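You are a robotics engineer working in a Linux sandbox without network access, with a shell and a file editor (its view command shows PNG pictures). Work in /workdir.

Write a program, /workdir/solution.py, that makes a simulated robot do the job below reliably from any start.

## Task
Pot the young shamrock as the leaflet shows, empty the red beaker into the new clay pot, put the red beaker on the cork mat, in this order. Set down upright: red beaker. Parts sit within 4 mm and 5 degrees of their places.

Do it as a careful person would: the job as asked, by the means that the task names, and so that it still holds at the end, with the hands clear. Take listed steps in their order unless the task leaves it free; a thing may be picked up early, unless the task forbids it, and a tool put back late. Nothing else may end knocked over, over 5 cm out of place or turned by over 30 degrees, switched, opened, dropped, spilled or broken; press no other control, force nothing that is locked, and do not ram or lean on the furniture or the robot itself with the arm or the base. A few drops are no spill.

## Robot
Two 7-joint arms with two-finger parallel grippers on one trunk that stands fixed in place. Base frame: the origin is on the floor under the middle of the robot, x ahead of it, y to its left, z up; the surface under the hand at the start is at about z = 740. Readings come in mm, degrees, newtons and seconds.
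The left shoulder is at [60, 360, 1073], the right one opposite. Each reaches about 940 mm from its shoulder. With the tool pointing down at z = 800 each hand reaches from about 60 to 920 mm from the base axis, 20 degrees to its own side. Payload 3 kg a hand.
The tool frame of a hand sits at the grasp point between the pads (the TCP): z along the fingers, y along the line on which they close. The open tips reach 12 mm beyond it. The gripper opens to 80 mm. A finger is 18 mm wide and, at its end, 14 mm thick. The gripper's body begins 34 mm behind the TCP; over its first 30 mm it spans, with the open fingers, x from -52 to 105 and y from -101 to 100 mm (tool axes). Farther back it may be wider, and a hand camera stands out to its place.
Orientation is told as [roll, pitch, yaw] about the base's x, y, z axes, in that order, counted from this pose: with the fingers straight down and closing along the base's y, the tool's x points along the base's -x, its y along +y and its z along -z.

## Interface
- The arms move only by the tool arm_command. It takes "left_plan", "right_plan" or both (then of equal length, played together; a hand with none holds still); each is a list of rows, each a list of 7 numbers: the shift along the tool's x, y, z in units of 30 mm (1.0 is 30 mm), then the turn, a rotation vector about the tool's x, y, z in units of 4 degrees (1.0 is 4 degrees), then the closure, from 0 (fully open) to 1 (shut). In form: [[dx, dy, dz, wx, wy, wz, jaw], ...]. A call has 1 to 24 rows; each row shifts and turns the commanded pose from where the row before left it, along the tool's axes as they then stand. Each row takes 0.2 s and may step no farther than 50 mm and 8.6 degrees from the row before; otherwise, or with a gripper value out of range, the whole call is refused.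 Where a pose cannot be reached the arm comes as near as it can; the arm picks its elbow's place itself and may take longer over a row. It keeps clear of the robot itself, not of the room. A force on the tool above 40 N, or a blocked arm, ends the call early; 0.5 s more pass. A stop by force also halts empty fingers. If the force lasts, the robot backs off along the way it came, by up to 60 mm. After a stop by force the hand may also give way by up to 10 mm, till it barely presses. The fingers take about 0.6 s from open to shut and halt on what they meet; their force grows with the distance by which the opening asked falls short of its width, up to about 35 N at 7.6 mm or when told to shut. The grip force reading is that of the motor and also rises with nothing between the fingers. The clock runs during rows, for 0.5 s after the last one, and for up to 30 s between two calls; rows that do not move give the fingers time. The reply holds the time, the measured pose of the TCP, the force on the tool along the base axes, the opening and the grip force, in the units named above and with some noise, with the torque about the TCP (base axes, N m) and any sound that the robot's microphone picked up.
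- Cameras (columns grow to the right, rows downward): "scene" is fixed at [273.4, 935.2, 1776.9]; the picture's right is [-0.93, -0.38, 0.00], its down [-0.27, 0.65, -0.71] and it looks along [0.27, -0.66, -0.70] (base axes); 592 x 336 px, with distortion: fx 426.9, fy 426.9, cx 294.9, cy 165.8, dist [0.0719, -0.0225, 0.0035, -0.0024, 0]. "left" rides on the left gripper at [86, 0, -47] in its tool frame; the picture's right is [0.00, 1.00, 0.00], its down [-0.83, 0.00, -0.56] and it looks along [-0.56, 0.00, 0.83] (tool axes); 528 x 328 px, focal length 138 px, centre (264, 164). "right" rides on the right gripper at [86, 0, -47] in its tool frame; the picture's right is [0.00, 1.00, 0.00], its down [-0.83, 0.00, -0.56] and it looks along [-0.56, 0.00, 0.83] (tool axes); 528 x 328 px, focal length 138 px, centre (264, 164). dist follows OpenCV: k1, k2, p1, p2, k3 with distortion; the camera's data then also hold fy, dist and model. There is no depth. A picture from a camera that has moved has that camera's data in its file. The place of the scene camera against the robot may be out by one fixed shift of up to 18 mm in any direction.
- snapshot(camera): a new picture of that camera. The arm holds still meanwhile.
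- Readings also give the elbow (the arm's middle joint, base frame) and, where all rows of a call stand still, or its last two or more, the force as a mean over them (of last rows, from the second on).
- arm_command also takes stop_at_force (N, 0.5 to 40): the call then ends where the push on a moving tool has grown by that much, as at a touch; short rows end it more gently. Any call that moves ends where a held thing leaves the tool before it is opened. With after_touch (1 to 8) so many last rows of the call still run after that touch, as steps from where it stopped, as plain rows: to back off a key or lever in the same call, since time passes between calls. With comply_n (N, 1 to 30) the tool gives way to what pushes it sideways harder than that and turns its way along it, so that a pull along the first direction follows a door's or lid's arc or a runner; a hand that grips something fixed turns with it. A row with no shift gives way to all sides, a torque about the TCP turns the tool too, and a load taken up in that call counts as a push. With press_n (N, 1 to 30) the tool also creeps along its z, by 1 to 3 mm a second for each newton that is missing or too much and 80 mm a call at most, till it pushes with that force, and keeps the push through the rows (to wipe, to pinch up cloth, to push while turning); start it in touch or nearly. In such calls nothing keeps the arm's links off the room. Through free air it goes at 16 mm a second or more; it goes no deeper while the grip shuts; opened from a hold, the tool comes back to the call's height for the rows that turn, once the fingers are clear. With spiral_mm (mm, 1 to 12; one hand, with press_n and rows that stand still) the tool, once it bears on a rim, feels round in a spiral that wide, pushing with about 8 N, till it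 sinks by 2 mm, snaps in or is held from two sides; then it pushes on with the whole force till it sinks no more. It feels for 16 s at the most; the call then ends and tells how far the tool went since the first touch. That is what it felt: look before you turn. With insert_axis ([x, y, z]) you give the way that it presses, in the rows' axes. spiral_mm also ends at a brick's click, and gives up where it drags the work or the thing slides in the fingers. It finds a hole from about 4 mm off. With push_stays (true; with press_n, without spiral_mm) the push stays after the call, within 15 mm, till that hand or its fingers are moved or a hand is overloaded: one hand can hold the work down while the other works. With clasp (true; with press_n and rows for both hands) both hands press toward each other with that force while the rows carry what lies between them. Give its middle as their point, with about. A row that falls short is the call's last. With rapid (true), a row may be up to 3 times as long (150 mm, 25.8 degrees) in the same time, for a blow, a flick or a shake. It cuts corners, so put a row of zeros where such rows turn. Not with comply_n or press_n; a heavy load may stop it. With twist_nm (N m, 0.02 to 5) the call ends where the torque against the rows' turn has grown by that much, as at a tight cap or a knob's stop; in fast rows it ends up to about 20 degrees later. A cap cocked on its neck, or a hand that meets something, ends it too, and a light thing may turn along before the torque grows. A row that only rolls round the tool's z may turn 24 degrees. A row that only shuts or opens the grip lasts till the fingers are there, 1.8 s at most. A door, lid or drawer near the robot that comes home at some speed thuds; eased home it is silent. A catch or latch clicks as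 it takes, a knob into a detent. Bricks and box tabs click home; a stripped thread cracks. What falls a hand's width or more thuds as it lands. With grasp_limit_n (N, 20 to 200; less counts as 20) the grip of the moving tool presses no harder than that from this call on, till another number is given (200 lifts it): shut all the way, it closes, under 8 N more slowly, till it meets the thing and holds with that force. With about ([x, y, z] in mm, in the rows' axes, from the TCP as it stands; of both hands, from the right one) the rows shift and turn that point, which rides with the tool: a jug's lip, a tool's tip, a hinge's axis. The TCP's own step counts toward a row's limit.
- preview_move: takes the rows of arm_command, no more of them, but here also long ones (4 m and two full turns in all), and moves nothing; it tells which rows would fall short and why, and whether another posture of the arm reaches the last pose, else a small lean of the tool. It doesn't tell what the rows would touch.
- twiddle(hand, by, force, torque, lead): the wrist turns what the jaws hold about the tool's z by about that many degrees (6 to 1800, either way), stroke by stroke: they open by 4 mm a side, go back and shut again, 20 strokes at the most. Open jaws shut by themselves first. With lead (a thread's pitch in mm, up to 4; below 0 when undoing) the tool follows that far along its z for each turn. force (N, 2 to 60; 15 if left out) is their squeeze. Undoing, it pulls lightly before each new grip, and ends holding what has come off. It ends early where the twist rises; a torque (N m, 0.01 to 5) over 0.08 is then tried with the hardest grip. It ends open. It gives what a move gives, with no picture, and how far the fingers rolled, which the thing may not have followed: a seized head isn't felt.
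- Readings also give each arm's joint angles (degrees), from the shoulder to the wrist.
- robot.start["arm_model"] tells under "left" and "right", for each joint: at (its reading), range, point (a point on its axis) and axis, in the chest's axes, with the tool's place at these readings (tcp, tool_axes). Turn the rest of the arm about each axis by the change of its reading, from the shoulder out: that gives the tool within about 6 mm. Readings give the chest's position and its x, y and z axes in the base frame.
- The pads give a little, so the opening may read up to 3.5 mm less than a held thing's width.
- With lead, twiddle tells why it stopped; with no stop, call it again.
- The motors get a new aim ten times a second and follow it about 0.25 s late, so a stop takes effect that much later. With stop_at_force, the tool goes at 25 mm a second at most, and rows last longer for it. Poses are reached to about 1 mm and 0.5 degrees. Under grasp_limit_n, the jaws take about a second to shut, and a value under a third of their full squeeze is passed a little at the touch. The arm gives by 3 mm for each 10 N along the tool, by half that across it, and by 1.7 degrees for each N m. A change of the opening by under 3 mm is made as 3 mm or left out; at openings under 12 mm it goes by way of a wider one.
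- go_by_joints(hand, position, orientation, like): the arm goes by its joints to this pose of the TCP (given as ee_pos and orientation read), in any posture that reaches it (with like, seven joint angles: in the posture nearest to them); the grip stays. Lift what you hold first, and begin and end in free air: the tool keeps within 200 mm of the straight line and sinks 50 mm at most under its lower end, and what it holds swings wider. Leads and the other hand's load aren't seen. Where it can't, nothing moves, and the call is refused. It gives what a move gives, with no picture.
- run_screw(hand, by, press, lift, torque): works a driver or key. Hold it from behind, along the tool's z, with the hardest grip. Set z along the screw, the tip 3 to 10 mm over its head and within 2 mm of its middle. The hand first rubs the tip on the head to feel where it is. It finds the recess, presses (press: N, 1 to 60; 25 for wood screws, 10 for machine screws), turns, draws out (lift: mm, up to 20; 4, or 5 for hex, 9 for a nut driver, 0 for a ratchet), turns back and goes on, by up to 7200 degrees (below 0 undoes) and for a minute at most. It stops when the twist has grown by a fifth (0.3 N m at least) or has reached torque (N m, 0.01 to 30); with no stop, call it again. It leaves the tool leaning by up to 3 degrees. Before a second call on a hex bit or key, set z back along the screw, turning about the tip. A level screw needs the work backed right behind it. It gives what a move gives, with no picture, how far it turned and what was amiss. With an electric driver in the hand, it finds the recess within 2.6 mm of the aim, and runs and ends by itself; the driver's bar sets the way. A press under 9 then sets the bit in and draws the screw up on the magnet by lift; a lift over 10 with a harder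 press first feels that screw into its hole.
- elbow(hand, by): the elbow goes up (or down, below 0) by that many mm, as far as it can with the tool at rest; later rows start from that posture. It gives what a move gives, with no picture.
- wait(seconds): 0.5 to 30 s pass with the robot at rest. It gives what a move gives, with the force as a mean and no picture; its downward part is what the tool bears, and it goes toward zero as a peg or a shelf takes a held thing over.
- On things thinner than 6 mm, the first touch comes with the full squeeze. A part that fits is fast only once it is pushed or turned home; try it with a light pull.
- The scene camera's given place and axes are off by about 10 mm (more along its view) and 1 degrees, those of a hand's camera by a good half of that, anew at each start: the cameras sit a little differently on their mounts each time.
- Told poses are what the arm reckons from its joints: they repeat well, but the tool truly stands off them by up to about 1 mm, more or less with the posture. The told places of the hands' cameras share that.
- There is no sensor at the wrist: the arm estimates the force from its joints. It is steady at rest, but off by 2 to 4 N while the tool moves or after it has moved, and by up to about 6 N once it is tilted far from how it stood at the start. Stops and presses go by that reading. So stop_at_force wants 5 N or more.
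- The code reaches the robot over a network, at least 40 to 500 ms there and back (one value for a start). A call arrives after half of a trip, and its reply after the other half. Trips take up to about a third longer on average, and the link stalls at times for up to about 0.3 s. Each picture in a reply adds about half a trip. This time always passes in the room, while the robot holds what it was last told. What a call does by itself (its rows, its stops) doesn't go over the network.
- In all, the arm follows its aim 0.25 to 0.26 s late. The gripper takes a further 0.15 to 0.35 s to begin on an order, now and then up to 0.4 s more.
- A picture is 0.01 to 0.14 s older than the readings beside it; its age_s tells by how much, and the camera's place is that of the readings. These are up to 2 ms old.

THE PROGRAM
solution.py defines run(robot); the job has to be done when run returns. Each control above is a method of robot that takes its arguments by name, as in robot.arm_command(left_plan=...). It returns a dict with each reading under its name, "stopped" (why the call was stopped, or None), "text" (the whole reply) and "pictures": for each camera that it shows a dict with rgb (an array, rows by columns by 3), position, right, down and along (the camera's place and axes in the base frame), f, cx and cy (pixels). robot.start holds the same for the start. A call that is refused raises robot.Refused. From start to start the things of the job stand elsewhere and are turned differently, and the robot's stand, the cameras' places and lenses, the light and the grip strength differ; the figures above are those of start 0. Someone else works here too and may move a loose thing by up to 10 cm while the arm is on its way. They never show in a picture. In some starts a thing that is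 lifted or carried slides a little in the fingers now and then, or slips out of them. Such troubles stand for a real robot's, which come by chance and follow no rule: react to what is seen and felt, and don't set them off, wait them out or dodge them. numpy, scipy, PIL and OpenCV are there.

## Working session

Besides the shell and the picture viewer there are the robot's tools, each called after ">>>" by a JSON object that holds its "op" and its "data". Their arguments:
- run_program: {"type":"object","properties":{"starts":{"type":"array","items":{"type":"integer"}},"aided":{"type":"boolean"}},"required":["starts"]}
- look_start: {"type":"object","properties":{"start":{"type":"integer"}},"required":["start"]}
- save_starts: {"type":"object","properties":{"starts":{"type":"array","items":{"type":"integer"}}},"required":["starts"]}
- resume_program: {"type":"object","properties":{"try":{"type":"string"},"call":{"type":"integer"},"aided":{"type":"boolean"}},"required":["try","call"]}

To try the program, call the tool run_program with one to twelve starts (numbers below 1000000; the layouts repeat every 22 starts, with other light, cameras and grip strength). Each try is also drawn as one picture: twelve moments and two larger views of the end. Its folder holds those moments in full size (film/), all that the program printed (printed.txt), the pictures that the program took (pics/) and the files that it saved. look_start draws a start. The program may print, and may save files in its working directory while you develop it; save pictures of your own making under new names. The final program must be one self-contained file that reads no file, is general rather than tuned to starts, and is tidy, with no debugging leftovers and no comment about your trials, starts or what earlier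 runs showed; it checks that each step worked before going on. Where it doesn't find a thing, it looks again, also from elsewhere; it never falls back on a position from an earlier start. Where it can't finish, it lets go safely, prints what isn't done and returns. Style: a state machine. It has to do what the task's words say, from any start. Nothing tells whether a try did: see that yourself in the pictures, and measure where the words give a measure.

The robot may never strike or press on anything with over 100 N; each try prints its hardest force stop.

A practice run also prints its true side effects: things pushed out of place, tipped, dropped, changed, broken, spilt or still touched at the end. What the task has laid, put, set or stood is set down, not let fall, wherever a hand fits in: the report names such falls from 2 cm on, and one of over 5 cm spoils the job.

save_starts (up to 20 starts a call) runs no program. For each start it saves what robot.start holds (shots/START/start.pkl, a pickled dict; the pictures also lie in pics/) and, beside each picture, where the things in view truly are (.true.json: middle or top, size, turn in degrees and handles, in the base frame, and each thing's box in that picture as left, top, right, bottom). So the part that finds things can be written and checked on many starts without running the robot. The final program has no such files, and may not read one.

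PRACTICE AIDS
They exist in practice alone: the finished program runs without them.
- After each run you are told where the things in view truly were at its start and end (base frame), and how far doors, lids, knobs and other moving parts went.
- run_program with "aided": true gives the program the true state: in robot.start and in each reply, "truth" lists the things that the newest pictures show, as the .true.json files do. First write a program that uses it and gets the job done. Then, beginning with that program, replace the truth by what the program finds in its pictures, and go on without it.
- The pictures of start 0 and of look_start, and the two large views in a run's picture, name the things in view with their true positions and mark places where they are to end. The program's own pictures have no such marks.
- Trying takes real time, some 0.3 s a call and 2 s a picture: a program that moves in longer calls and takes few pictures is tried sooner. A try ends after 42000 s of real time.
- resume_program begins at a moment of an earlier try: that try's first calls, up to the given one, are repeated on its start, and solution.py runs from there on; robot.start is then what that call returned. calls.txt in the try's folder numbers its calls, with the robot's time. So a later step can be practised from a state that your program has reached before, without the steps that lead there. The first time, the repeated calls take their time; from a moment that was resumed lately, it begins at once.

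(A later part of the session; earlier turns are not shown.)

```bash
cd /workdir; cat src/50_job.py
```

```text
# --------------------------------------------------------------------------------------------------------- job

STEPS = ("saucer", "pot", "drainage disc", "coir disc", "shamrock", "label", "soil", "beaker")

# What each part is aimed at while it is carried. The beaker hides its goals, so it goes by the last look at them.
BEARERS = {"saucer": ["stand"], "pot": ["stand", "saucer"], "drainage disc": ["stand", "pot"],
           "coir disc": ["stand", "pot"], "shamrock": ["stand", "pot"], "label": ["stand"], "beaker": []}

# How far a thing may sit from its place, and how near those are brought that are easy to take up again.
TOLERANCE = 4.0
AIMS = {"pot": 2.2, "shamrock": 2.0, "label": 2.5}

# Where the left camera surveys the table from, with the hand's azimuth and lean; the right one mirrors it.
SURVEY = (((570, 330, 1080), 0, -8), ((700, 400, 1050), -80, -15), ((600, 60, 1080), -15, -15),
          ((720, -10, 1040), 75, -10), ((550, 200, 1010), -25, 12))
PARKED = (430.0, 480.0, 1120.0)
LANDMARKS = ("saucer", "pot", "beaker", "stand", "mat")
TALL = ("saucer", "pot", "shamrock", "label", "beaker")

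# The force that counts as a touch, and the darkness of soil.
TOUCH, SOIL = 7.0, 0.967


class Stuck(Exception):
    """The job cannot go on."""


class Job:
    """The state machine. Each state is a method that returns the next state."""

    def __init__(self, robot):
        self.robot, self.readings = robot, dict(robot.start)
        self.arms = [Arm(robot, side, self.readings) for side in ("left", "right")]
        self.cameras = {arm: Camera() for arm in self.arms}
        self.world, self.ground, self.doubted = World(), None, set()
        self.todo, self.flaws = list(STEPS), []
        self.tries, self.alarms, self.stumbles, self.pours = Counter(), Counter(), 0, 0
        self.arm = self.name = self.transfer = self.asides = self.held = self.delivery = None

    def run(self):
        state = self.survey
        try:
            while state:
                state = state()
        except (Stuck, self.robot.Refused) as reason:
            print("Stopped:", reason)
            self.give_up()
        for arm in self.arms:
            self.park(arm)
        for line in self.flaws + [step + ": not done" for step in self.todo]:
            print(line)

    # States

    def survey(self):
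        """Look over the table with both hands, calibrate their cameras and find every thing."""
        views = self.sweep()
        for camera in self.cameras.values():
            camera.white = learn_white([view for view in views if view.camera is camera])
        for name in LANDMARKS:
            self.world[name] = search(name, views, self.world, margin=12)[0]
        fit(views, self.world, dict.fromkeys(LANDMARKS, RESTING), (8, 6, 4, 3, 2, 1.5), tuple(self.cameras.values()))
        missing = [name for name in [*SEARCHES, "drainage disc"] if not self.find(name, views)]
        for name in missing:
            self.world.pop(name, None)
        for name in missing:
            if name != "leaflet" and not self.seek(name):
                raise Stuck("cannot find the " + name)
        turns = [self.world["stand"] @ upright(yaw=yaw) for yaw in (0, 180)]
        self.world["stand"] = max(turns, key=lambda pose: darkness(views, self.world, apply(pose, SLOT[None])))
        self.ground = cv2.convexHull(np.vstack([apply(pose, SHAPES[name].skin)[:, :2]
                                                for name, pose in self.world.items()]).astype(np.float32))
        if not self.examine("shamrock"):
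            self.doubted.add("shamrock")
        return self.locate

    def locate(self):
        """Find again whatever is not where it was thought to be; what bears other things comes first."""
        for name in sorted(self.doubted, key=list(SHAPES).index):
            if not self.seek(name):
                raise Stuck("cannot find the " + name)
        self.doubted.clear()
        return self.judge

    def judge(self):
        """A step is done when its thing has been seen in its place; one that is nearly there is tried again."""
        step = self.todo[0]
        if step != "soil":
            miss = np.linalg.norm(place_of(self.world[step] - self.seat()))
            final = miss < 20 and (step in DISCS or self.tries[step] > 5)
            if miss < (TOLERANCE if final else AIMS.get(step, TOLERANCE)):
                self.todo.pop(0)
            elif final:
                self.flaws.append("%s: %.0f mm off its place" % (self.todo.pop(0), miss))
        return self.choose if self.todo else None

    def choose(self):
        """Plan the next transfer: the next step itself, or one that makes room for it."""
        step = self.todo[0]
        self.tries[step] += 1
        if self.tries[step] > 10:
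            raise Stuck("too many tries at the " + step)
        goals = self.goals()
        if step == "saucer" and not workable(self.arms, self.world, self.world["stand"]):
            self.transfer = plan_stand(self.arms, self.world, self.ground)
        else:
            loose = [name for name in reversed(self.todo) if name not in ("soil", "label")]
            self.transfer = plan_step(self.arms, step.replace("soil", "beaker"), goals, self.world, self.ground, loose)
        if not self.transfer:
            raise Stuck("no way to handle the " + step)
        self.arm, self.name = self.transfer.arm, self.transfer.name
        self.asides = None if self.transfer.goals is goals else self.transfer.goals
        self.world[self.name] = self.transfer.start
        return self.approach

    def approach(self):
        """Bring the open jaws round the thing by stages, looking at each whether it is still there."""
        arm, name, grip = self.arm, self.name, self.transfer.grip
        before, opening = backed(grip, STANDOFF), HANDLING[name].gap
        rise = max(0.0, SHAPES[name].height + 12 - apply(before, gripper_points(opening))[:, 2].min())
        stages = densified([shifted(before, UP * rise), before, grip][int(rise < 5):], step=30)
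        if not self.travel(arm, self.world[name] @ stages[0], self.transfer.joints, opening):
            return self.recover
        for stage in [*stages[1:], grip]:
            view = self.look(arm)
            self.watch(view)
            if (self.doubted or not self.confirm(name, view, faint=stage is grip)
                    or not arm.follow([self.world[name] @ stage], step=10, stop_at_force=TOUCH)):
                return self.recover
        return self.grasp

    def grasp(self):
        """Close the jaws and lift; their opening and the camera tell whether the thing is held."""
        arm, handling = self.arm, HANDLING[self.name]
        arm.set_jaws(0, grasp_limit_n=handling.squeeze)
        if not handling.widths[0] < arm.opening < handling.widths[1]:
            return self.recover
        self.held, self.stumbles = inverse(arm.pose) @ self.world[self.name], 0
        if arm.follow([shifted(arm.pose, UP * 24)], step=8) and self.weigh_up(self.look(arm)):
            return self.carry
        return self.recover

    def carry(self):
        """Take the thing to just above its goal, and correct that by sight until both agree."""
        arm, name = self.arm, self.name
        for looks in range(6):
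            start = arm.pose @ self.held
            self.delivery = plan_delivery(arm, name, start, self.goals() if self.asides is None else self.asides,
                                          self.world)
            if not self.delivery:
                return self.divert
            if not arm.follow(self.delivery.path @ inverse(self.held), step=25, turn=5):
                return self.recover
            distance, angle = apart(start, shifted(self.delivery.path[-1], UP * (start - self.delivery.path[-1])[2, 3]))
            if looks == 5 or looks and distance < 2.5 and angle < 2:
                return self.pour if len(self.delivery.goal) > 1 else self.set_down
            view = self.look(arm)
            if not self.weigh_up(view):
                return self.recover
            if self.asides is None and not all(self.confirm(bearer, view) for bearer in BEARERS[name]):
                if not self.seek("stand"):
                    self.doubted.add("stand")
                    return self.divert
                if name == "saucer" and not workable(self.arms, self.world, self.world["stand"]):
                    return self.divert

    def divert(self):
        """The goal cannot be reached with this grip: head for a free spot."""
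        if self.asides is not None and len(self.asides) > 24:
            raise Stuck("nowhere to put the " + self.name)
        self.asides = self.free_places()
        return self.carry

    def pour(self):
        """Tip the beaker slowly, shaking it, with its lip between the leaves and the rim, and right it higher up."""
        arm, tools, first = self.arm, self.delivery.goal @ inverse(self.held), len(LEAD_IN)
        if (arm.follow(tools[:first], step=15, turn=4) and arm.follow([tools[first]], step=5, turn=1.5)
                and arm.follow(tools[first + 1:], linger=3.6, shake=4.5)):
            self.robot.wait(seconds=1.0)
            self.todo.pop(0)
            self.pours += 1
        reached = np.argmin([apart(arm.pose, tool)[1] for tool in tools])
        # The way back needs only one pass along the rim.
        swept = STAGES[reached::-1, 3] < 1
        back = tools[reached::-1][~swept | np.logical_and.accumulate(swept)]
        if arm.follow(shifted(back, UP * 40), step=15, turn=5) and self.weigh_up(self.look(arm)):
            return self.carry
        return self.recover

    def set_down(self):
        """Lower the thing until it rests, let go and draw back."""
        arm, name, handling = self.arm, self.name, HANDLING[self.name]
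        goal = self.delivery.goal[0]
        tool = goal @ inverse(self.held)
        overshoot = 0.0 if handling.drop and self.asides is None or name == "shamrock" else 1.5
        arm.follow([shifted(tool, UP * -overshoot)], step=5, stop_at_force=TOUCH)
        if name == "label" and (arm.pose - tool)[2, 3] > 3:
            arm.command([[0.0] * 6 + [arm.closure]], press_n=8, spiral_mm=4,
                        insert_axis=(-arm.pose[2, :3]).tolist())
        if not self.holding():
            return self.recover
        if (arm.pose - tool)[2, 3] > 4 and self.tries[self.todo[0]] < 8:
            self.tries[self.todo[0]] += 1
            arm.follow([shifted(arm.pose, UP * 20)], step=10)
            return self.carry
        level = self.seat()[2, 3] if self.asides is None else TABLE
        self.world[name] = upright(*place_of(goal)[:2], level, yaw_of(goal))
        self.release()
        return self.check

    def check(self):
        """Measure where the thing has come to rest. The floor of the beaker shows red if the soil is out."""
        bearers = [] if self.asides is not None else ["mat" if self.name == "beaker" else "stand"]
        views = self.examine(self.name, *bearers)
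        if not views:
            self.doubted.add(self.name)
        elif self.todo == ["beaker"] and darkness(views, self.world, apply(self.world["beaker"], ring(12, 6))) > SOIL:
            if self.pours < 2:
                self.todo.insert(0, "soil")
            else:
                self.flaws.append("soil: some seems to be left in the beaker")
        return self.locate

    def recover(self):
        """A move was cut short. With the thing still in hand, find another way; else draw back and look again."""
        if self.holding():
            self.stumbles += 1
            if self.stumbles < 5:
                return self.carry if self.stumbles < 3 else self.divert
        self.let_go()
        self.doubted.add(self.name)
        return self.locate

    # What the states share: goals

    def seat(self):
        """The place of the thing of the present step; the stack is kept to the middle of what bears it."""
        step = self.todo[0]
        if step not in SEATS:
            return shifted(self.world["mat"], UP * SHAPES["mat"].height)
        seat = self.world["stand"] @ SEATS[step]
        below = [] if step == "label" else self.placed()[step != "pot":]
        centres = [place_of(seat)] + [place_of(self.world[part]) for part in below]
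        return shifted(seat, (np.mean(centres, axis=0) - place_of(seat)) * (1, 1, 0))

    def placed(self):
        return [part for part in SEATS if part not in self.todo]

    def goals(self):
        return pourings(self.world) if self.todo[0] == "soil" else seatings(self.todo[0], self.seat())

    def free_places(self):
        """The goals of putting the held thing aside."""
        world = self.world.moved(self.name, self.arm.pose @ self.held)
        return np.concatenate([spins(frame(spot))[:, None]
                               for spot in spread_spots([self.arm], self.name, world, self.ground, False)])

    # Looking

    def look(self, arm):
        picture = self.robot.snapshot(camera=arm.side)["pictures"][arm.side]
        load = World({self.name: arm.pose @ self.held} if self.held is not None and arm is self.arm else {})
        return View(picture, self.cameras[arm], arm.pose, arm.opening, load)

    def sweep(self):
        """Pictures of the whole table."""
        views = []
        for arm in self.arms:
            for eye, azimuth, lean in SURVEY:
                axes = leaning(azimuth * arm.outward, lean)
                tool = frame(np.multiply(eye, (1, arm.outward, 1)) - axes @ LENS, axes)
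                self.travel(arm, tool, arm.chain.solve(tool[None])[0][0])
                views.append(self.look(arm))
        return views

    def look_from(self, eye, target):
        """A picture from a given place, as a list that is empty if no hand gets there."""
        for arm in sorted(self.arms, key=lambda arm: (arm is not self.arm, -arm.outward * target[1])):
            choice = plan_view(arm, eye, target, self.world)
            if choice and self.travel(arm, *choice):
                return [self.look(arm)]
        return []

    def find(self, name, views, region=TABLE_REGION, base=TABLE):
        """Search the views for a thing that stands at some height. True if it is found."""
        if name == "drainage disc":
            result = fit_holes(views, region, base)
            found = result.support > 0.65
        else:
            pose, score = search(name, views, self.world, LEAFLET_REGION if name == "leaflet" else region, base)
            pose = shifted(pose, UP * 7 * (name == "label" and base == TABLE))
            result = fit(views, self.world.moved(name, pose), {name: RESTING})[name]
            found = score > 0.3 and (result.support > SURE or name in ("shamrock", "leaflet"))
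        if found:
            self.note(name, result.pose)
        return found

    def note(self, name, pose):
        """Enter a thing's new pose, and take along what it bears or belongs to."""
        if name == "stand" and name in self.world:
            pose = pose @ upright(yaw=180 * (abs(wrapped(yaw_of(pose) - yaw_of(self.world[name]))) > 90))
        if name in ROUND and name in self.world:
            pose = upright(*place_of(pose), yaw_of(self.world[name]))
        stack = ["stand"] + self.placed()
        if name in stack and name in self.world:
            change = pose @ inverse(self.world[name])
            self.world.update({part: change @ self.world[part] for part in stack[stack.index(name):]})
        if name == "label" and (name not in self.world or apart(self.world[name], self.world["block"])[0] < 10):
            self.world["block"] = shifted(pose, UP * -7)
        self.world[name] = pose

    def confirm(self, name, view, faint=False):
        """False if a view shows that a thing is not where it is thought to be; else its pose is refined."""
        result = measure(name, view, self.world.without(*view.load))
        if result.count < FEW or name == "shamrock" and result.pose[2, 3] > TABLE + 20:
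            return True
        near = np.linalg.norm(place_of(result.pose - self.world[name])) < 7
        if near and result.support > (0.7 if name == "stand" else SURE):
            # Seen at a slant, holes tell too little of their distance to go by.
            self.note(name, self.world[name] if name == "drainage disc" else result.pose)
            return True
        return near and faint and result.support > GONE or not self.alarm(name)

    def alarm(self, name):
        """Whether to heed a view that misses a thing: one found again and again in one step is just hard to see."""
        self.alarms[self.todo[0], name] += 1
        return self.alarms[self.todo[0], name] <= 2

    def watch(self, view):
        """Doubt the tall things on the table that a view shows to be gone."""
        for name in set(TALL) - set(self.placed()) - {self.name}:
            if np.linalg.norm(place_of(self.world[name]) - view.eye) < 400:
                result = fit_leaves(view, self.world) if name == "shamrock" else measure(name, view, self.world)
                if result.count >= FEW and result.support < GONE and self.alarm(name):
                    self.doubted.add(name)

    def examine(self, name, *bearers):
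        """Measure a thing, and those that bear it, from close above; the list of views is empty if it is not there."""
        foot = place_of(self.world[name])
        eye = foot + UP * (FOLIAGE_EYE if name == "shamrock" else SHAPES[name].height + 190)
        for view in self.look_from(eye - 130 * self.world[name][:3, 1] * (name == "label"), foot):
            self.watch(view)
            self.doubted.update(bearer for bearer in bearers if not self.confirm(bearer, view))
            result = (fit_foliage(view, self.world[name]) if name == "shamrock"
                      else measure(name, view, self.world, RESTING))
            if result.support > SURE:
                self.note(name, result.pose)
                return [view]
        return []

    def seek(self, name):
        """Look for a thing round its last place, then all over the table. True if it is found."""
        def found(views, region, base=TABLE):
            return views and self.find(name, views, region, base) and (name != "shamrock" or self.examine(name))

        if name in self.world:
            views = []
            for side in (1, -1):
                views += self.look_round(place_of(self.world[name]), side)
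                result = measure(name, views[-1], self.world) if views and name != "shamrock" else None
                if result and result.count >= FEW and result.support > 0.75:
                    # A glance past a load is too coarse for small corrections.
                    if self.held is None or np.linalg.norm(place_of(result.pose - self.world[name])) > 5:
                        self.note(name, result.pose)
                    return True
            last = self.world[name]
            if (last[2, 3] > TABLE + 3 and found(views, surroundings(last, 140), last[2, 3])
                    or found(views, surroundings(last, 240))):
                return True
        return self.held is None and found(self.sweep(), TABLE_REGION)

    def look_round(self, target, side):
        """A picture of a place from one side, as a list that is empty if no hand gets there."""
        if self.held is None:
            return self.look_from(target + (-130, 70 * side, 320), target)
        arm = self.arm
        delivery = plan_peek(arm, self.name, arm.pose @ self.held, target, side, self.world)
        return [self.look(arm)] if delivery and arm.follow(delivery.path @ inverse(self.held)) else []

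    def weigh_up(self, view):
        """Measure how the thing sits in the hand. False if it is not there."""
        name, handling = self.name, HANDLING[self.name]
        if not self.holding():
            return False
        # The shamrock hangs loosely, and stands up on its foot again when it is let go.
        pivot = view.load[name] if name == "shamrock" else view.tool
        result = measure(name, view, view.load, handling.play, pivot)
        if result.support > SURE:
            standing = upright(*place_of(result.pose), yaw_of(view.load[name]))
            self.held = inverse(view.tool) @ (standing if name == "shamrock" else result.pose)
        return True

    # Moving

    def travel(self, arm, tool, joints, opening=80):
        """Take an empty hand to a pose, straight if that is free and else from above. True if it got there."""
        for other in self.arms:
            if other is not arm:
                self.park(other)
        self.arm, arm.closure = arm, 1 - opening / 80
        way = densified([arm.pose, tool])
        posture = passable(arm, arm.joints, way, self.world)
        if (posture is None or posture_change(posture, joints) > 0.8
                or self.world.clearance(way, gripper_points(80), 40.0).min() < 25):
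            high = aloft(tool)
            arm.follow([aloft(arm.pose)])
            posture = passable(arm, joints, [tool, high], World())
            if posture is None or not arm.swing(high, posture):
                return False
            return arm.follow([shifted(tool, UP * min(90, (high - tool)[2, 3]))]) and arm.follow(
                [tool], step=8, stop_at_force=TOUCH)
        return arm.follow([tool], step=45, turn=8)

    def park(self, arm):
        tool = frame(np.multiply(PARKED, (1, arm.outward, 1)), POINTING_DOWN)
        if apart(arm.pose, tool)[0] > 20:
            arm.follow([aloft(arm.pose)])
            arm.swing(tool, arm.chain.solve(tool[None])[0][0])

    def release(self):
        """Open the jaws and draw back."""
        for opening in HANDLING[self.name].release if self.arm.closure == 1 else ():
            self.arm.set_jaws(opening)
        self.held = None
        self.arm.follow([backed(self.arm.pose, STANDOFF)], step=10)

    def let_go(self):
        """Lower whatever is still held until it rests, open the jaws and draw back."""
        if self.held is not None:
            load = self.arm.pose @ self.held
            self.world[self.name] = self.world.settled(self.name, load)
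            if self.holding():
                self.arm.follow([shifted(self.arm.pose, UP * (self.world[self.name] - load)[2, 3])], step=5,
                                stop_at_force=TOUCH)
        self.release()

    def holding(self):
        return (self.held is not None and not self.arm.slipped
                and self.arm.opening > HANDLING[self.name].widths[0] - 2)

    def give_up(self):
        """Put whatever is still held down on a free spot."""
        if self.holding():
            load = self.arm.pose @ self.held
            delivery = plan_delivery(self.arm, self.name, load, self.free_places(), self.world)
            if delivery:
                self.arm.follow(delivery.path @ inverse(self.held))
            self.let_go()


def run(robot):
    Job(robot).run()
```

```bash
cd /workdir; cat src/30_eyes.py
```

```text
# ------------------------------------------------------------------------------------------------------ vision

# Spans of hue, saturation and brightness, all from logarithms of the colour against that of the table top.
ANY = (-999.0, 999.0)
COLOURS = {
    "stand": ((20, 42), (0.17, 0.45), (-2.2, -0.35)),
    "wood": ((10, 55), (0.07, 0.6), ANY),
    "saucer": ((174, 200), (0.17, 9.0), ANY),
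    "glaze": ((150, 215), (0.06, 9.0), ANY),
    "pot": ((21, 37), (0.38, 9.0), ANY),
    "lit clay": ((15, 42), (0.22, 9.0), (-0.45, 9.0)),
    "drainage disc": ((28, 80), (0.027, 0.13), (-1.3, 9.0)),
    "pale": (ANY, (-1.0, 0.25), (-1.3, 9.0)),
    "coir disc": ((39, 52), (0.42, 0.85), ANY),
    "shamrock": (ANY, (-1.0, 0.25), (-9.0, -0.7)),
    "black": (ANY, ANY, (-9.0, -2.2)),
    "leaves": ((108, 150), (0.2, 9.0), ANY),
    "label": ((71, 92), (0.45, 9.0), ANY),
    "block": ((38, 57), (0.18, 0.46), (-2.0, -0.38)),
    "beaker": ((0, 19), (0.36, 9.0), ANY),
    "mat": ((50, 63), (0.29, 0.5), (-0.8, 0.3)),
    "leaflet": (ANY, (-1.0, 0.3), (-0.3, 9.0)),
}

# What tells the inside of an outline from the outside, where that is not just the thing's colour against white.
TONES = {"stand": {"wood": 1}, "saucer": {"glaze": 1}, "pot": {"pot": 1, "lit clay": 1, "leaflet": -0.5},
         "drainage disc": {"drainage disc": 0.5, "pale": 0.5},
         "shamrock": {"shamrock": 1, "black": 1, "leaves": 1, "leaflet": -0.5}}

# How each thing is searched for: the colour and height of slices through it, and the turns to try.
SEARCHES = {
    "saucer": ([("saucer", 25)], [0]),
    "pot": ([("pot", 10), ("pot", 45), ("pot", 84)], [0]),
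    "beaker": ([("beaker", 10), ("beaker", 70), ("beaker", 135)], [0]),
    "stand": ([("stand", 20)], range(0, 180, 5)),
    "mat": ([("mat", 5)], range(0, 90, 5)),
    "shamrock": ([("shamrock", 8), ("leaves", 80), ("leaves", 100)], [0]),
    "label": ([("label", 22), ("label", 40)], range(-180, 0, 8)),
    "leaflet": ([("leaflet", 130), ("leaflet", 180), ("leaflet", 230)], range(-114, -65, 3)),
    "coir disc": ([("coir disc", 12)], [0]),
}
TABLE_REGION = ((500.0, 1130.0), (-660.0, 660.0))
LEAFLET_REGION = ((840.0, 1200.0), (-660.0, 660.0))

# How far a fit may shift and turn a pose along and about its own axes.
RESTING = (20.0, 20.0, 0.0, 0.0, 0.0, 10.0)
NUDGED = (3.0, 3.0, 0.0, 0.0, 0.0, 1.0)
MOUNTED = (4.0, 4.0, 8.0, 0.6, 0.6, 0.6)

# How many pixels from an outline its edges are looked for, round by round.
NEAR = (6, 4, 2, 1.5)
FAR = (14, 9, *NEAR)
WIDE = (32, 22, *FAR)

# The radius of the shamrock's leaves as seen from straight above, all the way round from its x axis.
FOLIAGE = (43.1, 43.4, 46.0, 49.2, 44.6, 36.5, 39.9, 44.7, 44.6, 46.8, 49.2, 47.0, 42.3, 37.9, 41.2, 41.6, 42.9, 44.0,
           46.4, 43.3, 39.9, 41.7, 42.3, 43.6, 46.8, 47.5, 44.5, 37.7, 38.1, 42.9, 42.4, 43.5, 45.0, 48.4, 40.5, 40.4)
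LOWEST_LEAF, FOLIAGE_HEIGHT, FOLIAGE_EYE = 38.0, 80.0, 240.0
HOLES = np.vstack([ring(0, 0, 1), ring(16, 0, 6)])

# A measured pose, the share of what was looked at that bears it out, and how many points of it were in sight.
Fit = namedtuple("Fit", "pose support count")
SURE, GONE, FEW = 0.55, 0.3, 40
NEAREST = 30.0


class Camera:
    """What has been learnt about a hand camera: its true seat on the mount, and the colour it gives the table."""

    def __init__(self):
        self.mount, self.white = np.eye(4), None


class View:
    """One picture of a hand camera."""

    def __init__(self, picture, camera, tool, opening, load=None):
        self.rgb, self.camera, self.tool, self.opening = picture["rgb"].astype(np.float32), camera, tool, opening
        self.load = load or World()
        self.told = frame(apply(tool, LENS[None])[0], np.column_stack([picture[k] for k in ("right", "down", "along")]))
        self.focal, self.centre = picture["f"], np.array([picture["cx"], picture["cy"]]) - 0.5
        self.maps = {}

    @property
    def eye(self):
        return place_of(self.told @ self.camera.mount)

    def project(self, points, mount=None):
        """The pixels of points; those behind the camera land far outside of the picture."""
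        pose = self.told @ (self.camera.mount if mount is None else mount)
        local = (points - place_of(pose)) @ pose[:3, :3]
        return np.clip(local[..., :2] / np.maximum(local[..., 2:], 1e-3) * self.focal + self.centre, -2e4, 2e4)

    def likeness(self, colour, softness=1.0):
        """How much each pixel looks like a colour, from 0 to 1."""
        if (colour, softness) not in self.maps:
            rgb = cv2.GaussianBlur(self.rgb, (0, 0), 0.6) / self.camera.white
            red, green, blue = np.moveaxis(np.log(rgb + 0.02), -1, 0)
            hue = (np.degrees(np.arctan2(green - blue, red - green)) + 90) % 360 - 90
            features = hue, np.hypot(green - blue, red - green), np.log(rgb.mean(axis=-1) + 0.02)
            result = np.ones_like(hue)
            for feature, (low, high), soft in zip(features, COLOURS[colour], (5.0, 0.008 + 0.12 * features[1], 0.2)):
                result *= np.clip(0.5 + np.minimum(feature - low, high - feature) / (soft * softness), 0.0, 1.0)
            self.maps[colour, softness] = result.astype(np.float32)
        return self.maps[colour, softness]

    def unhidden(self, margin, subject=None):
        """1 where the own gripper, grown by a margin, and its load, unless that is the subject, hide nothing."""
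        mask = np.ones(self.rgb.shape[:2], np.float32)
        solids = [apply(self.tool, corners(np.array(box) + (-margin, margin)))
                  for box in fingers(self.opening) + [((-20, 20), (-100, 100), (-40, -34))]]
        solids += [apply(pose, SHAPES[name].skin) for name, pose in self.load.without(subject).items()]
        for solid in solids:
            cv2.fillConvexPoly(mask, cv2.convexHull(np.rint(self.project(solid)).astype(np.int32)), 0.0)
        return mask

    @staticmethod
    def sample(image, pixels):
        return map_coordinates(image, [pixels[..., 1], pixels[..., 0]], order=1)

    def in_sight(self, points, world):
        """Whether no thing stands between each point and the camera."""
        lengths = np.minimum(np.arange(3.0, 300.0, 3.0), np.linalg.norm(self.eye - points, axis=1)[:, None])
        rays = points[:, None] + unit(self.eye - points)[:, None] * lengths[..., None]
        return world.distance(rays, 2.0, table=False).min(axis=1, initial=2.0) > 0.5

    def shown(self, points, world):
        """The pixels of those points that nothing hides."""
        pixels = self.project(points)
        return pixels[(self.sample(self.unhidden(2), pixels) > 0.99) & self.in_sight(points, world)]

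    def outline(self, name, pose, world):
        """Points of a thing on its outline, as far as nothing hides them, with their pixels and outward normals."""
        unhidden = cv2.erode(self.unhidden(1.5, name), np.ones((3, 3)), borderValue=0)
        parts, polygons = [(np.zeros((0, 3)), np.zeros((0, 2)))], []
        for hull in SHAPES[name].hulls:
            hull = hull[apply(inverse(self.told) @ pose, hull)[:, 2] > NEAREST / 3]
            if len(hull) < 4:
                continue
            pixels = self.project(apply(pose, hull)).astype(np.float32)
            loop = cv2.convexHull(pixels, returnPoints=False)[:, 0]
            loop = np.append(loop, loop[0])
            shares = np.linspace(0, 1, 32, endpoint=False)[:, None, None]
            points = (hull[loop[:-1]] * (1 - shares) + hull[loop[1:]] * shares).swapaxes(0, 1).reshape(-1, 3)
            steps = np.repeat(np.diff(pixels[loop], axis=0), len(shares), axis=0)
            track = self.project(apply(pose, points)).clip(0, unhidden.shape[::-1])
            walked = np.concatenate([[0.0], np.cumsum(np.linalg.norm(np.diff(track, axis=0), axis=1) + 1e-6)])
            marks = np.arange(0.5, walked[-1], max(1.5, walked[-1] / 250))
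            points = np.column_stack([np.interp(marks, walked, axis) for axis in points.T])
            parts.append((points, unit(steps[np.searchsorted(walked, marks) - 1][:, ::-1] * (1, -1))))
            polygons.append(pixels[loop])
        points, normals = (np.vstack(column) for column in zip(*parts))
        placed = apply(pose, points)
        pixels = self.project(placed)
        free = np.minimum(*(self.sample(unhidden, pixels + side * normals) for side in (3, -3))) > 0.99
        free &= apply(inverse(self.told), placed)[:, 2] > NEAREST
        free &= (points[:, 2] < LOWEST_LEAF) | (name != "shamrock")
        for polygon in polygons if len(polygons) > 1 else []:
            free &= np.array([cv2.pointPolygonTest(polygon, tuple(p), False) < 0 for p in pixels + normals], bool)
        free[free] = self.in_sight(placed[free], world.without(name))
        return points[free], pixels[free], normals[free]

    def edges(self, colour, pixels, normals, reach):
        """How far along each normal the colour ends, and where such an edge was found."""
        steps = np.arange(-reach - 3, reach + 3.01, 0.25)
        line = pixels[:, None] + steps[:, None] * normals[:, None]
        rgb = np.stack([self.sample(self.rgb[..., c], line) for c in range(3)], axis=-1)
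        rgb = 3 * rgb - 2 * self.camera.white * np.mean(rgb / self.camera.white, axis=-1, keepdims=True)
        tones = TONES.get(colour, {colour: 1, "leaflet": -0.5})
        inner = np.minimum(1.0, sum(share * self.likeness(tone, 6) for tone, share in tones.items()))
        like = np.cumsum(self.sample(inner, line), axis=1)
        contrast = np.linalg.norm(rgb[:, 15:-9] - rgb[:, 9:-15], axis=-1)
        ending = (like[:, 9:-15] - like[:, :-24] - like[:, 24:] + like[:, 15:-9]) / 9
        peak = np.zeros(contrast.shape, bool)
        peak[:, 1:-1] = (contrast[:, 1:-1] >= contrast[:, :-2]) & (contrast[:, 1:-1] >= contrast[:, 2:])
        score = peak * (contrast > 4) * (ending > 0.05) * ending * contrast
        score *= 1 - 0.4 * (steps[12:-12] / reach) ** 2
        best = score.argmax(axis=1).clip(1, score.shape[1] - 2)
        before, top, after = (np.take_along_axis(contrast, best[:, None] + k, axis=1)[:, 0] for k in (-1, 0, 1))
        fraction = np.clip(0.5 * (before - after) / np.minimum(before - 2 * top + after, -1e-6), -1, 1)
        return steps[best + 12] + 0.25 * fraction, score.max(axis=1, initial=0.0) > 0


def grid_of(region, cell):
    return np.stack(np.meshgrid(*(np.arange(low, high, cell) for low, high in region), indexing="ij"), axis=-1)


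def raised(grid, z):
    return np.concatenate([grid, np.full(grid.shape[:-1] + (1,), float(z))], axis=-1)


def learn_white(views):
    """The table top is the commonest pale colour at the table's height."""
    points = raised(grid_of(((540, 900), (-500, 500)), 8), TABLE).reshape(-1, 3)
    samples = []
    for view in views:
        pixels = view.project(points)
        pixels = pixels[view.sample(view.unhidden(12), pixels) > 0.99]
        samples.append(np.column_stack([view.sample(view.rgb[..., c], pixels) for c in range(3)]))
    samples = np.vstack(samples)
    white = np.median(samples, axis=0)
    for _ in range(3):
        white = np.median(samples[np.ptp(np.log((samples + 2) / white), axis=1) < 0.08], axis=0)
    return white


def search(name, views, world, region=TABLE_REGION, base=TABLE, margin=2.0):
    """The free place where slices through a thing best match its colours in the views, and how well they do."""
    slices, yaws = SEARCHES[name]
    shape, cell = SHAPES[name], 8.0 if name == "leaflet" else 3.0
    grid = grid_of(region, cell)
    half = int(shape.radius / cell) + 8
    local = grid_of([(-half * cell, (half + 0.5) * cell)] * 2, cell)
    scores = np.zeros((len(yaws),) + grid.shape[:2], np.float32)
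    for colour, height in slices:
        points = raised(grid, base + height)
        total, weight = np.zeros(grid.shape[:2], np.float32), np.zeros(grid.shape[:2], np.float32)
        for view in views:
            pixels = view.project(points).astype(np.float32)
            trust = cv2.remap(view.unhidden(margin), pixels, None, cv2.INTER_LINEAR)
            trust *= (300 / np.linalg.norm(points - view.eye, axis=-1)) ** 2
            total += trust * cv2.remap(view.likeness(colour), pixels, None, cv2.INTER_LINEAR)
            weight += trust
        plan = total / (weight + 0.05)
        for score, yaw in zip(scores, yaws):
            section = raised(local, height) @ turning(UP * yaw)
            solid = shape.distance(section) < cell * 0.6
            inside = cv2.fillConvexPoly(np.zeros(solid.shape, np.uint8), cv2.convexHull(
                cv2.findNonZero(solid.astype(np.uint8))), 1)
            gap = cv2.distanceTransform(1 - inside, cv2.DIST_L2, 3)
            around = (gap > 1.5) & (gap < 5)
            if name == "leaflet":
                # Only the ends of a board tell it from what lies before and behind it.
                around &= np.abs(section[..., 0]) > 215
                inside[np.abs(section[..., 0]) < 165] = 0
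            kernel = inside / inside.sum() - 0.7 * around / around.sum()
            score += cv2.filter2D(plan, -1, kernel.astype(np.float32), borderType=cv2.BORDER_CONSTANT) / len(slices)
    scores[:, world.without(name, "mat", "block").distance(raised(grid, base + 10), 30.0, table=False) < 8] = 0
    turn, row, column = np.unravel_index(scores.argmax(), scores.shape)
    return upright(*grid[row, column], base, yaws[turn]), float(scores.max())


def fit(views, world, freedom, reaches=NEAR, cameras=(), about=None):
    """Fit the outlines of some things, and the mounts of some cameras, to the edges in the views.

    The freedom of each thing is told along and about its own axes, or those of the frame given as about.
    """
    starts = {**{name: world[name] for name in freedom}, **{camera: camera.mount for camera in cameras}}
    spreads = {**freedom, **dict.fromkeys(cameras, MOUNTED)}
    unknowns = [(key, axis) for key in starts for axis in np.flatnonzero(spreads[key])]
    values = np.zeros(len(unknowns))

    def pose_at(key, values):
        change = np.zeros(6)
        for (owner, axis), value in zip(unknowns, values):
            if owner == key:
                change[axis] = value * spreads[key][axis]
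        pivot = starts[key] if about is None else about
        return pivot @ frame(change[:3], turning(change[3:])) @ inverse(pivot) @ starts[key]

    def misses(group, values):
        view, name, points, targets, normals = group
        mount = pose_at(view.camera, values) if view.camera in cameras else None
        return np.sum((view.project(apply(pose_at(name, values), points), mount) - targets) * normals, axis=1)

    for reach in reaches:
        groups, counts = [], dict.fromkeys(freedom, 0)
        for view, name in product(views, freedom):
            points, pixels, normals = view.outline(name, pose_at(name, values), world)
            # From very near, a millimetre is more than a pixel and counts as the unit of error.
            zoom = np.maximum(1.0, view.focal / np.linalg.norm(apply(pose_at(name, values), points) - view.eye, axis=1))
            offsets, found = view.edges(name, pixels, normals, reach * (np.median(zoom) if len(zoom) else 1.0))
            counts[name] += len(points)
            targets = pixels + offsets[:, None] * normals
            groups.append((view, name, points[found], targets[found], (normals / zoom[:, None])[found]))
        errors = np.concatenate([misses(group, values) for group in groups])
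        slopes = np.column_stack([np.concatenate([
            (misses(group, values + 0.01 * nudge) - misses(group, values)) / 0.01
            if key in (group[1], group[0].camera) else np.zeros(len(group[2])) for group in groups])
            for (key, _), nudge in zip(unknowns, np.eye(len(unknowns)))])
        step = np.zeros(len(unknowns))
        for scale in reach * np.array([1.0, 0.5, 0.3, 0.2, 0.2]):
            weighted = slopes.T / (1 + ((errors + slopes @ step) / scale) ** 2)
            step = -np.linalg.solve(weighted @ slopes + 10 * np.eye(len(step)), weighted @ errors + 10 * values)
        values += step
        for camera in cameras:
            camera.mount = pose_at(camera, values)
    close = dict.fromkeys(freedom, 0)
    for group in groups:
        close[group[1]] += int(np.sum(np.abs(misses(group, values)) < 0.9))
    return {name: Fit(pose_at(name, values), close[name] / max(counts[name], 1), counts[name]) for name in freedom}


def darkness(views, world, points):
    """How dark some points look in red, against the table, in the views that show them; 0 if none does."""
    levels = np.concatenate([view.sample(view.rgb[..., 0], view.shown(points, world)) / view.camera.white[0]
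                             for view in views])
    return 1 - np.median(levels) if len(levels) else 0.0


def fit_holes(views, region, base):
    """The drainage disc's pose from its seven holes: its colour is too like that of the table."""
    grid, patch = grid_of(region, 1.0), raised(grid_of([(-19, 20)] * 2, 1.0), 0)
    fits = []
    for view in views:
        pixels = view.project(raised(grid, base + SHAPES["drainage disc"].height)).astype(np.float32)
        plan = np.log(cv2.remap(view.rgb[..., 1], pixels, None, cv2.INTER_LINEAR) + 5)
        spread = np.sqrt(np.abs(cv2.blur(plan ** 2, (39, 39)) - cv2.blur(plan, (39, 39)) ** 2) + 1e-4)
        for yaw in range(0, 60, 6):
            holes = np.exp(-np.sum((patch[..., None, :] - apply(upright(yaw=yaw), HOLES)) ** 2, axis=-1) / 7).sum(-1)
            match = cv2.filter2D(plan, -1, (holes.mean() - holes) / (holes.std() * holes.size)) / spread
            place = np.average(grid.reshape(-1, 2), axis=0, weights=np.exp(40 * (match - match.max())).ravel())
            fits.append(Fit(upright(*place, base), float(match.max()), match.size))
    return max(fits, key=lambda each: each.support)


def fit_foliage(view, pose):
    """The shamrock's pose from the outline of its leaves in a view from above."""
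    known = np.fft.rfft(FOLIAGE)[:len(FOLIAGE) // 2] * 2 / len(FOLIAGE)
    circles = np.array([ring(radius, FOLIAGE_HEIGHT, 180) for radius in np.arange(28.25, 58.0, 0.5)])
    # This measure of green is blind to both the grey of the table and the red of the pot.
    green = view.rgb / view.camera.white @ (-0.31, 1.0, -0.69) * cv2.dilate(view.likeness("leaves"), np.ones((5, 5)))
    place = place_of(pose)
    usual = max(np.median(view.sample(green, view.project(circles[:16] + place))), 0.03)
    cover = green / np.maximum(cv2.dilate(green, np.ones((5, 5))), 0.4 * usual)
    for _ in range(6):
        covered = np.clip((view.sample(cover, view.project(circles + place)) - 0.3) / 0.4, 0.0, 1.0)
        outline = 28 + 0.5 * np.maximum.accumulate(covered[::-1]).sum(axis=0)
        seen = np.fft.rfft(outline)[:len(known)] * 2 / len(outline)
        matches = np.fft.irfft(np.concatenate([[0, 0], (seen * known.conj())[2:]]), 360) * 180
        yaw = matches.argmax()
        offset = seen[1] - known[1] * np.exp(-1j * np.radians(yaw))
        place = place + (offset.real, -offset.imag, 0.0)
    likeness = matches.max() / (np.linalg.norm(seen[2:]) * np.linalg.norm(known[2:]) + 1e-6)
    return Fit(upright(*place, yaw), likeness ** 2 * (abs(seen[0] - known[0]) < 10), len(outline))


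def surroundings(pose, span):
    return [(centre - span, centre + span) for centre in place_of(pose)[:2]]


def fit_leaves(view, world):
    """How much green there is where the shamrock's leaves are thought to be."""
    pose = world["shamrock"]
    heart = view.shown(apply(pose, np.vstack([ring(30, 90, 30), ring(20, 105, 30)])), world.without("shamrock"))
    green = cv2.dilate(view.likeness("leaves"), np.ones((5, 5)))
    return Fit(pose, view.sample(green, heart).sum() / max(len(heart), 1), len(heart))


def measure(name, view, world, freedom=NUDGED, about=None):
    """The pose of a thing near the place where it is thought to be."""
    if name == "drainage disc" and name not in view.load:
        return fit_holes([view], surroundings(world[name], 30), world[name][2, 3])
    # The camera's own height is a little uncertain, so a thing may seem to float; its size tells how far it is.
    floating, best = np.maximum(freedom, (0, 0, 3, 0, 0, 0)), None
    for reaches in [NEAR] if freedom is NUDGED else [NEAR, FAR, WIDE]:
        if not best or best.support < 0.8:
            result = fit([view], world, {name: floating}, reaches, about=about)[name]
            best = result if not best or result.support > best.support + 0.03 else best
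    return best._replace(pose=shifted(best.pose, UP * (world[name] - best.pose)[2, 3] * (not freedom[2])))
```

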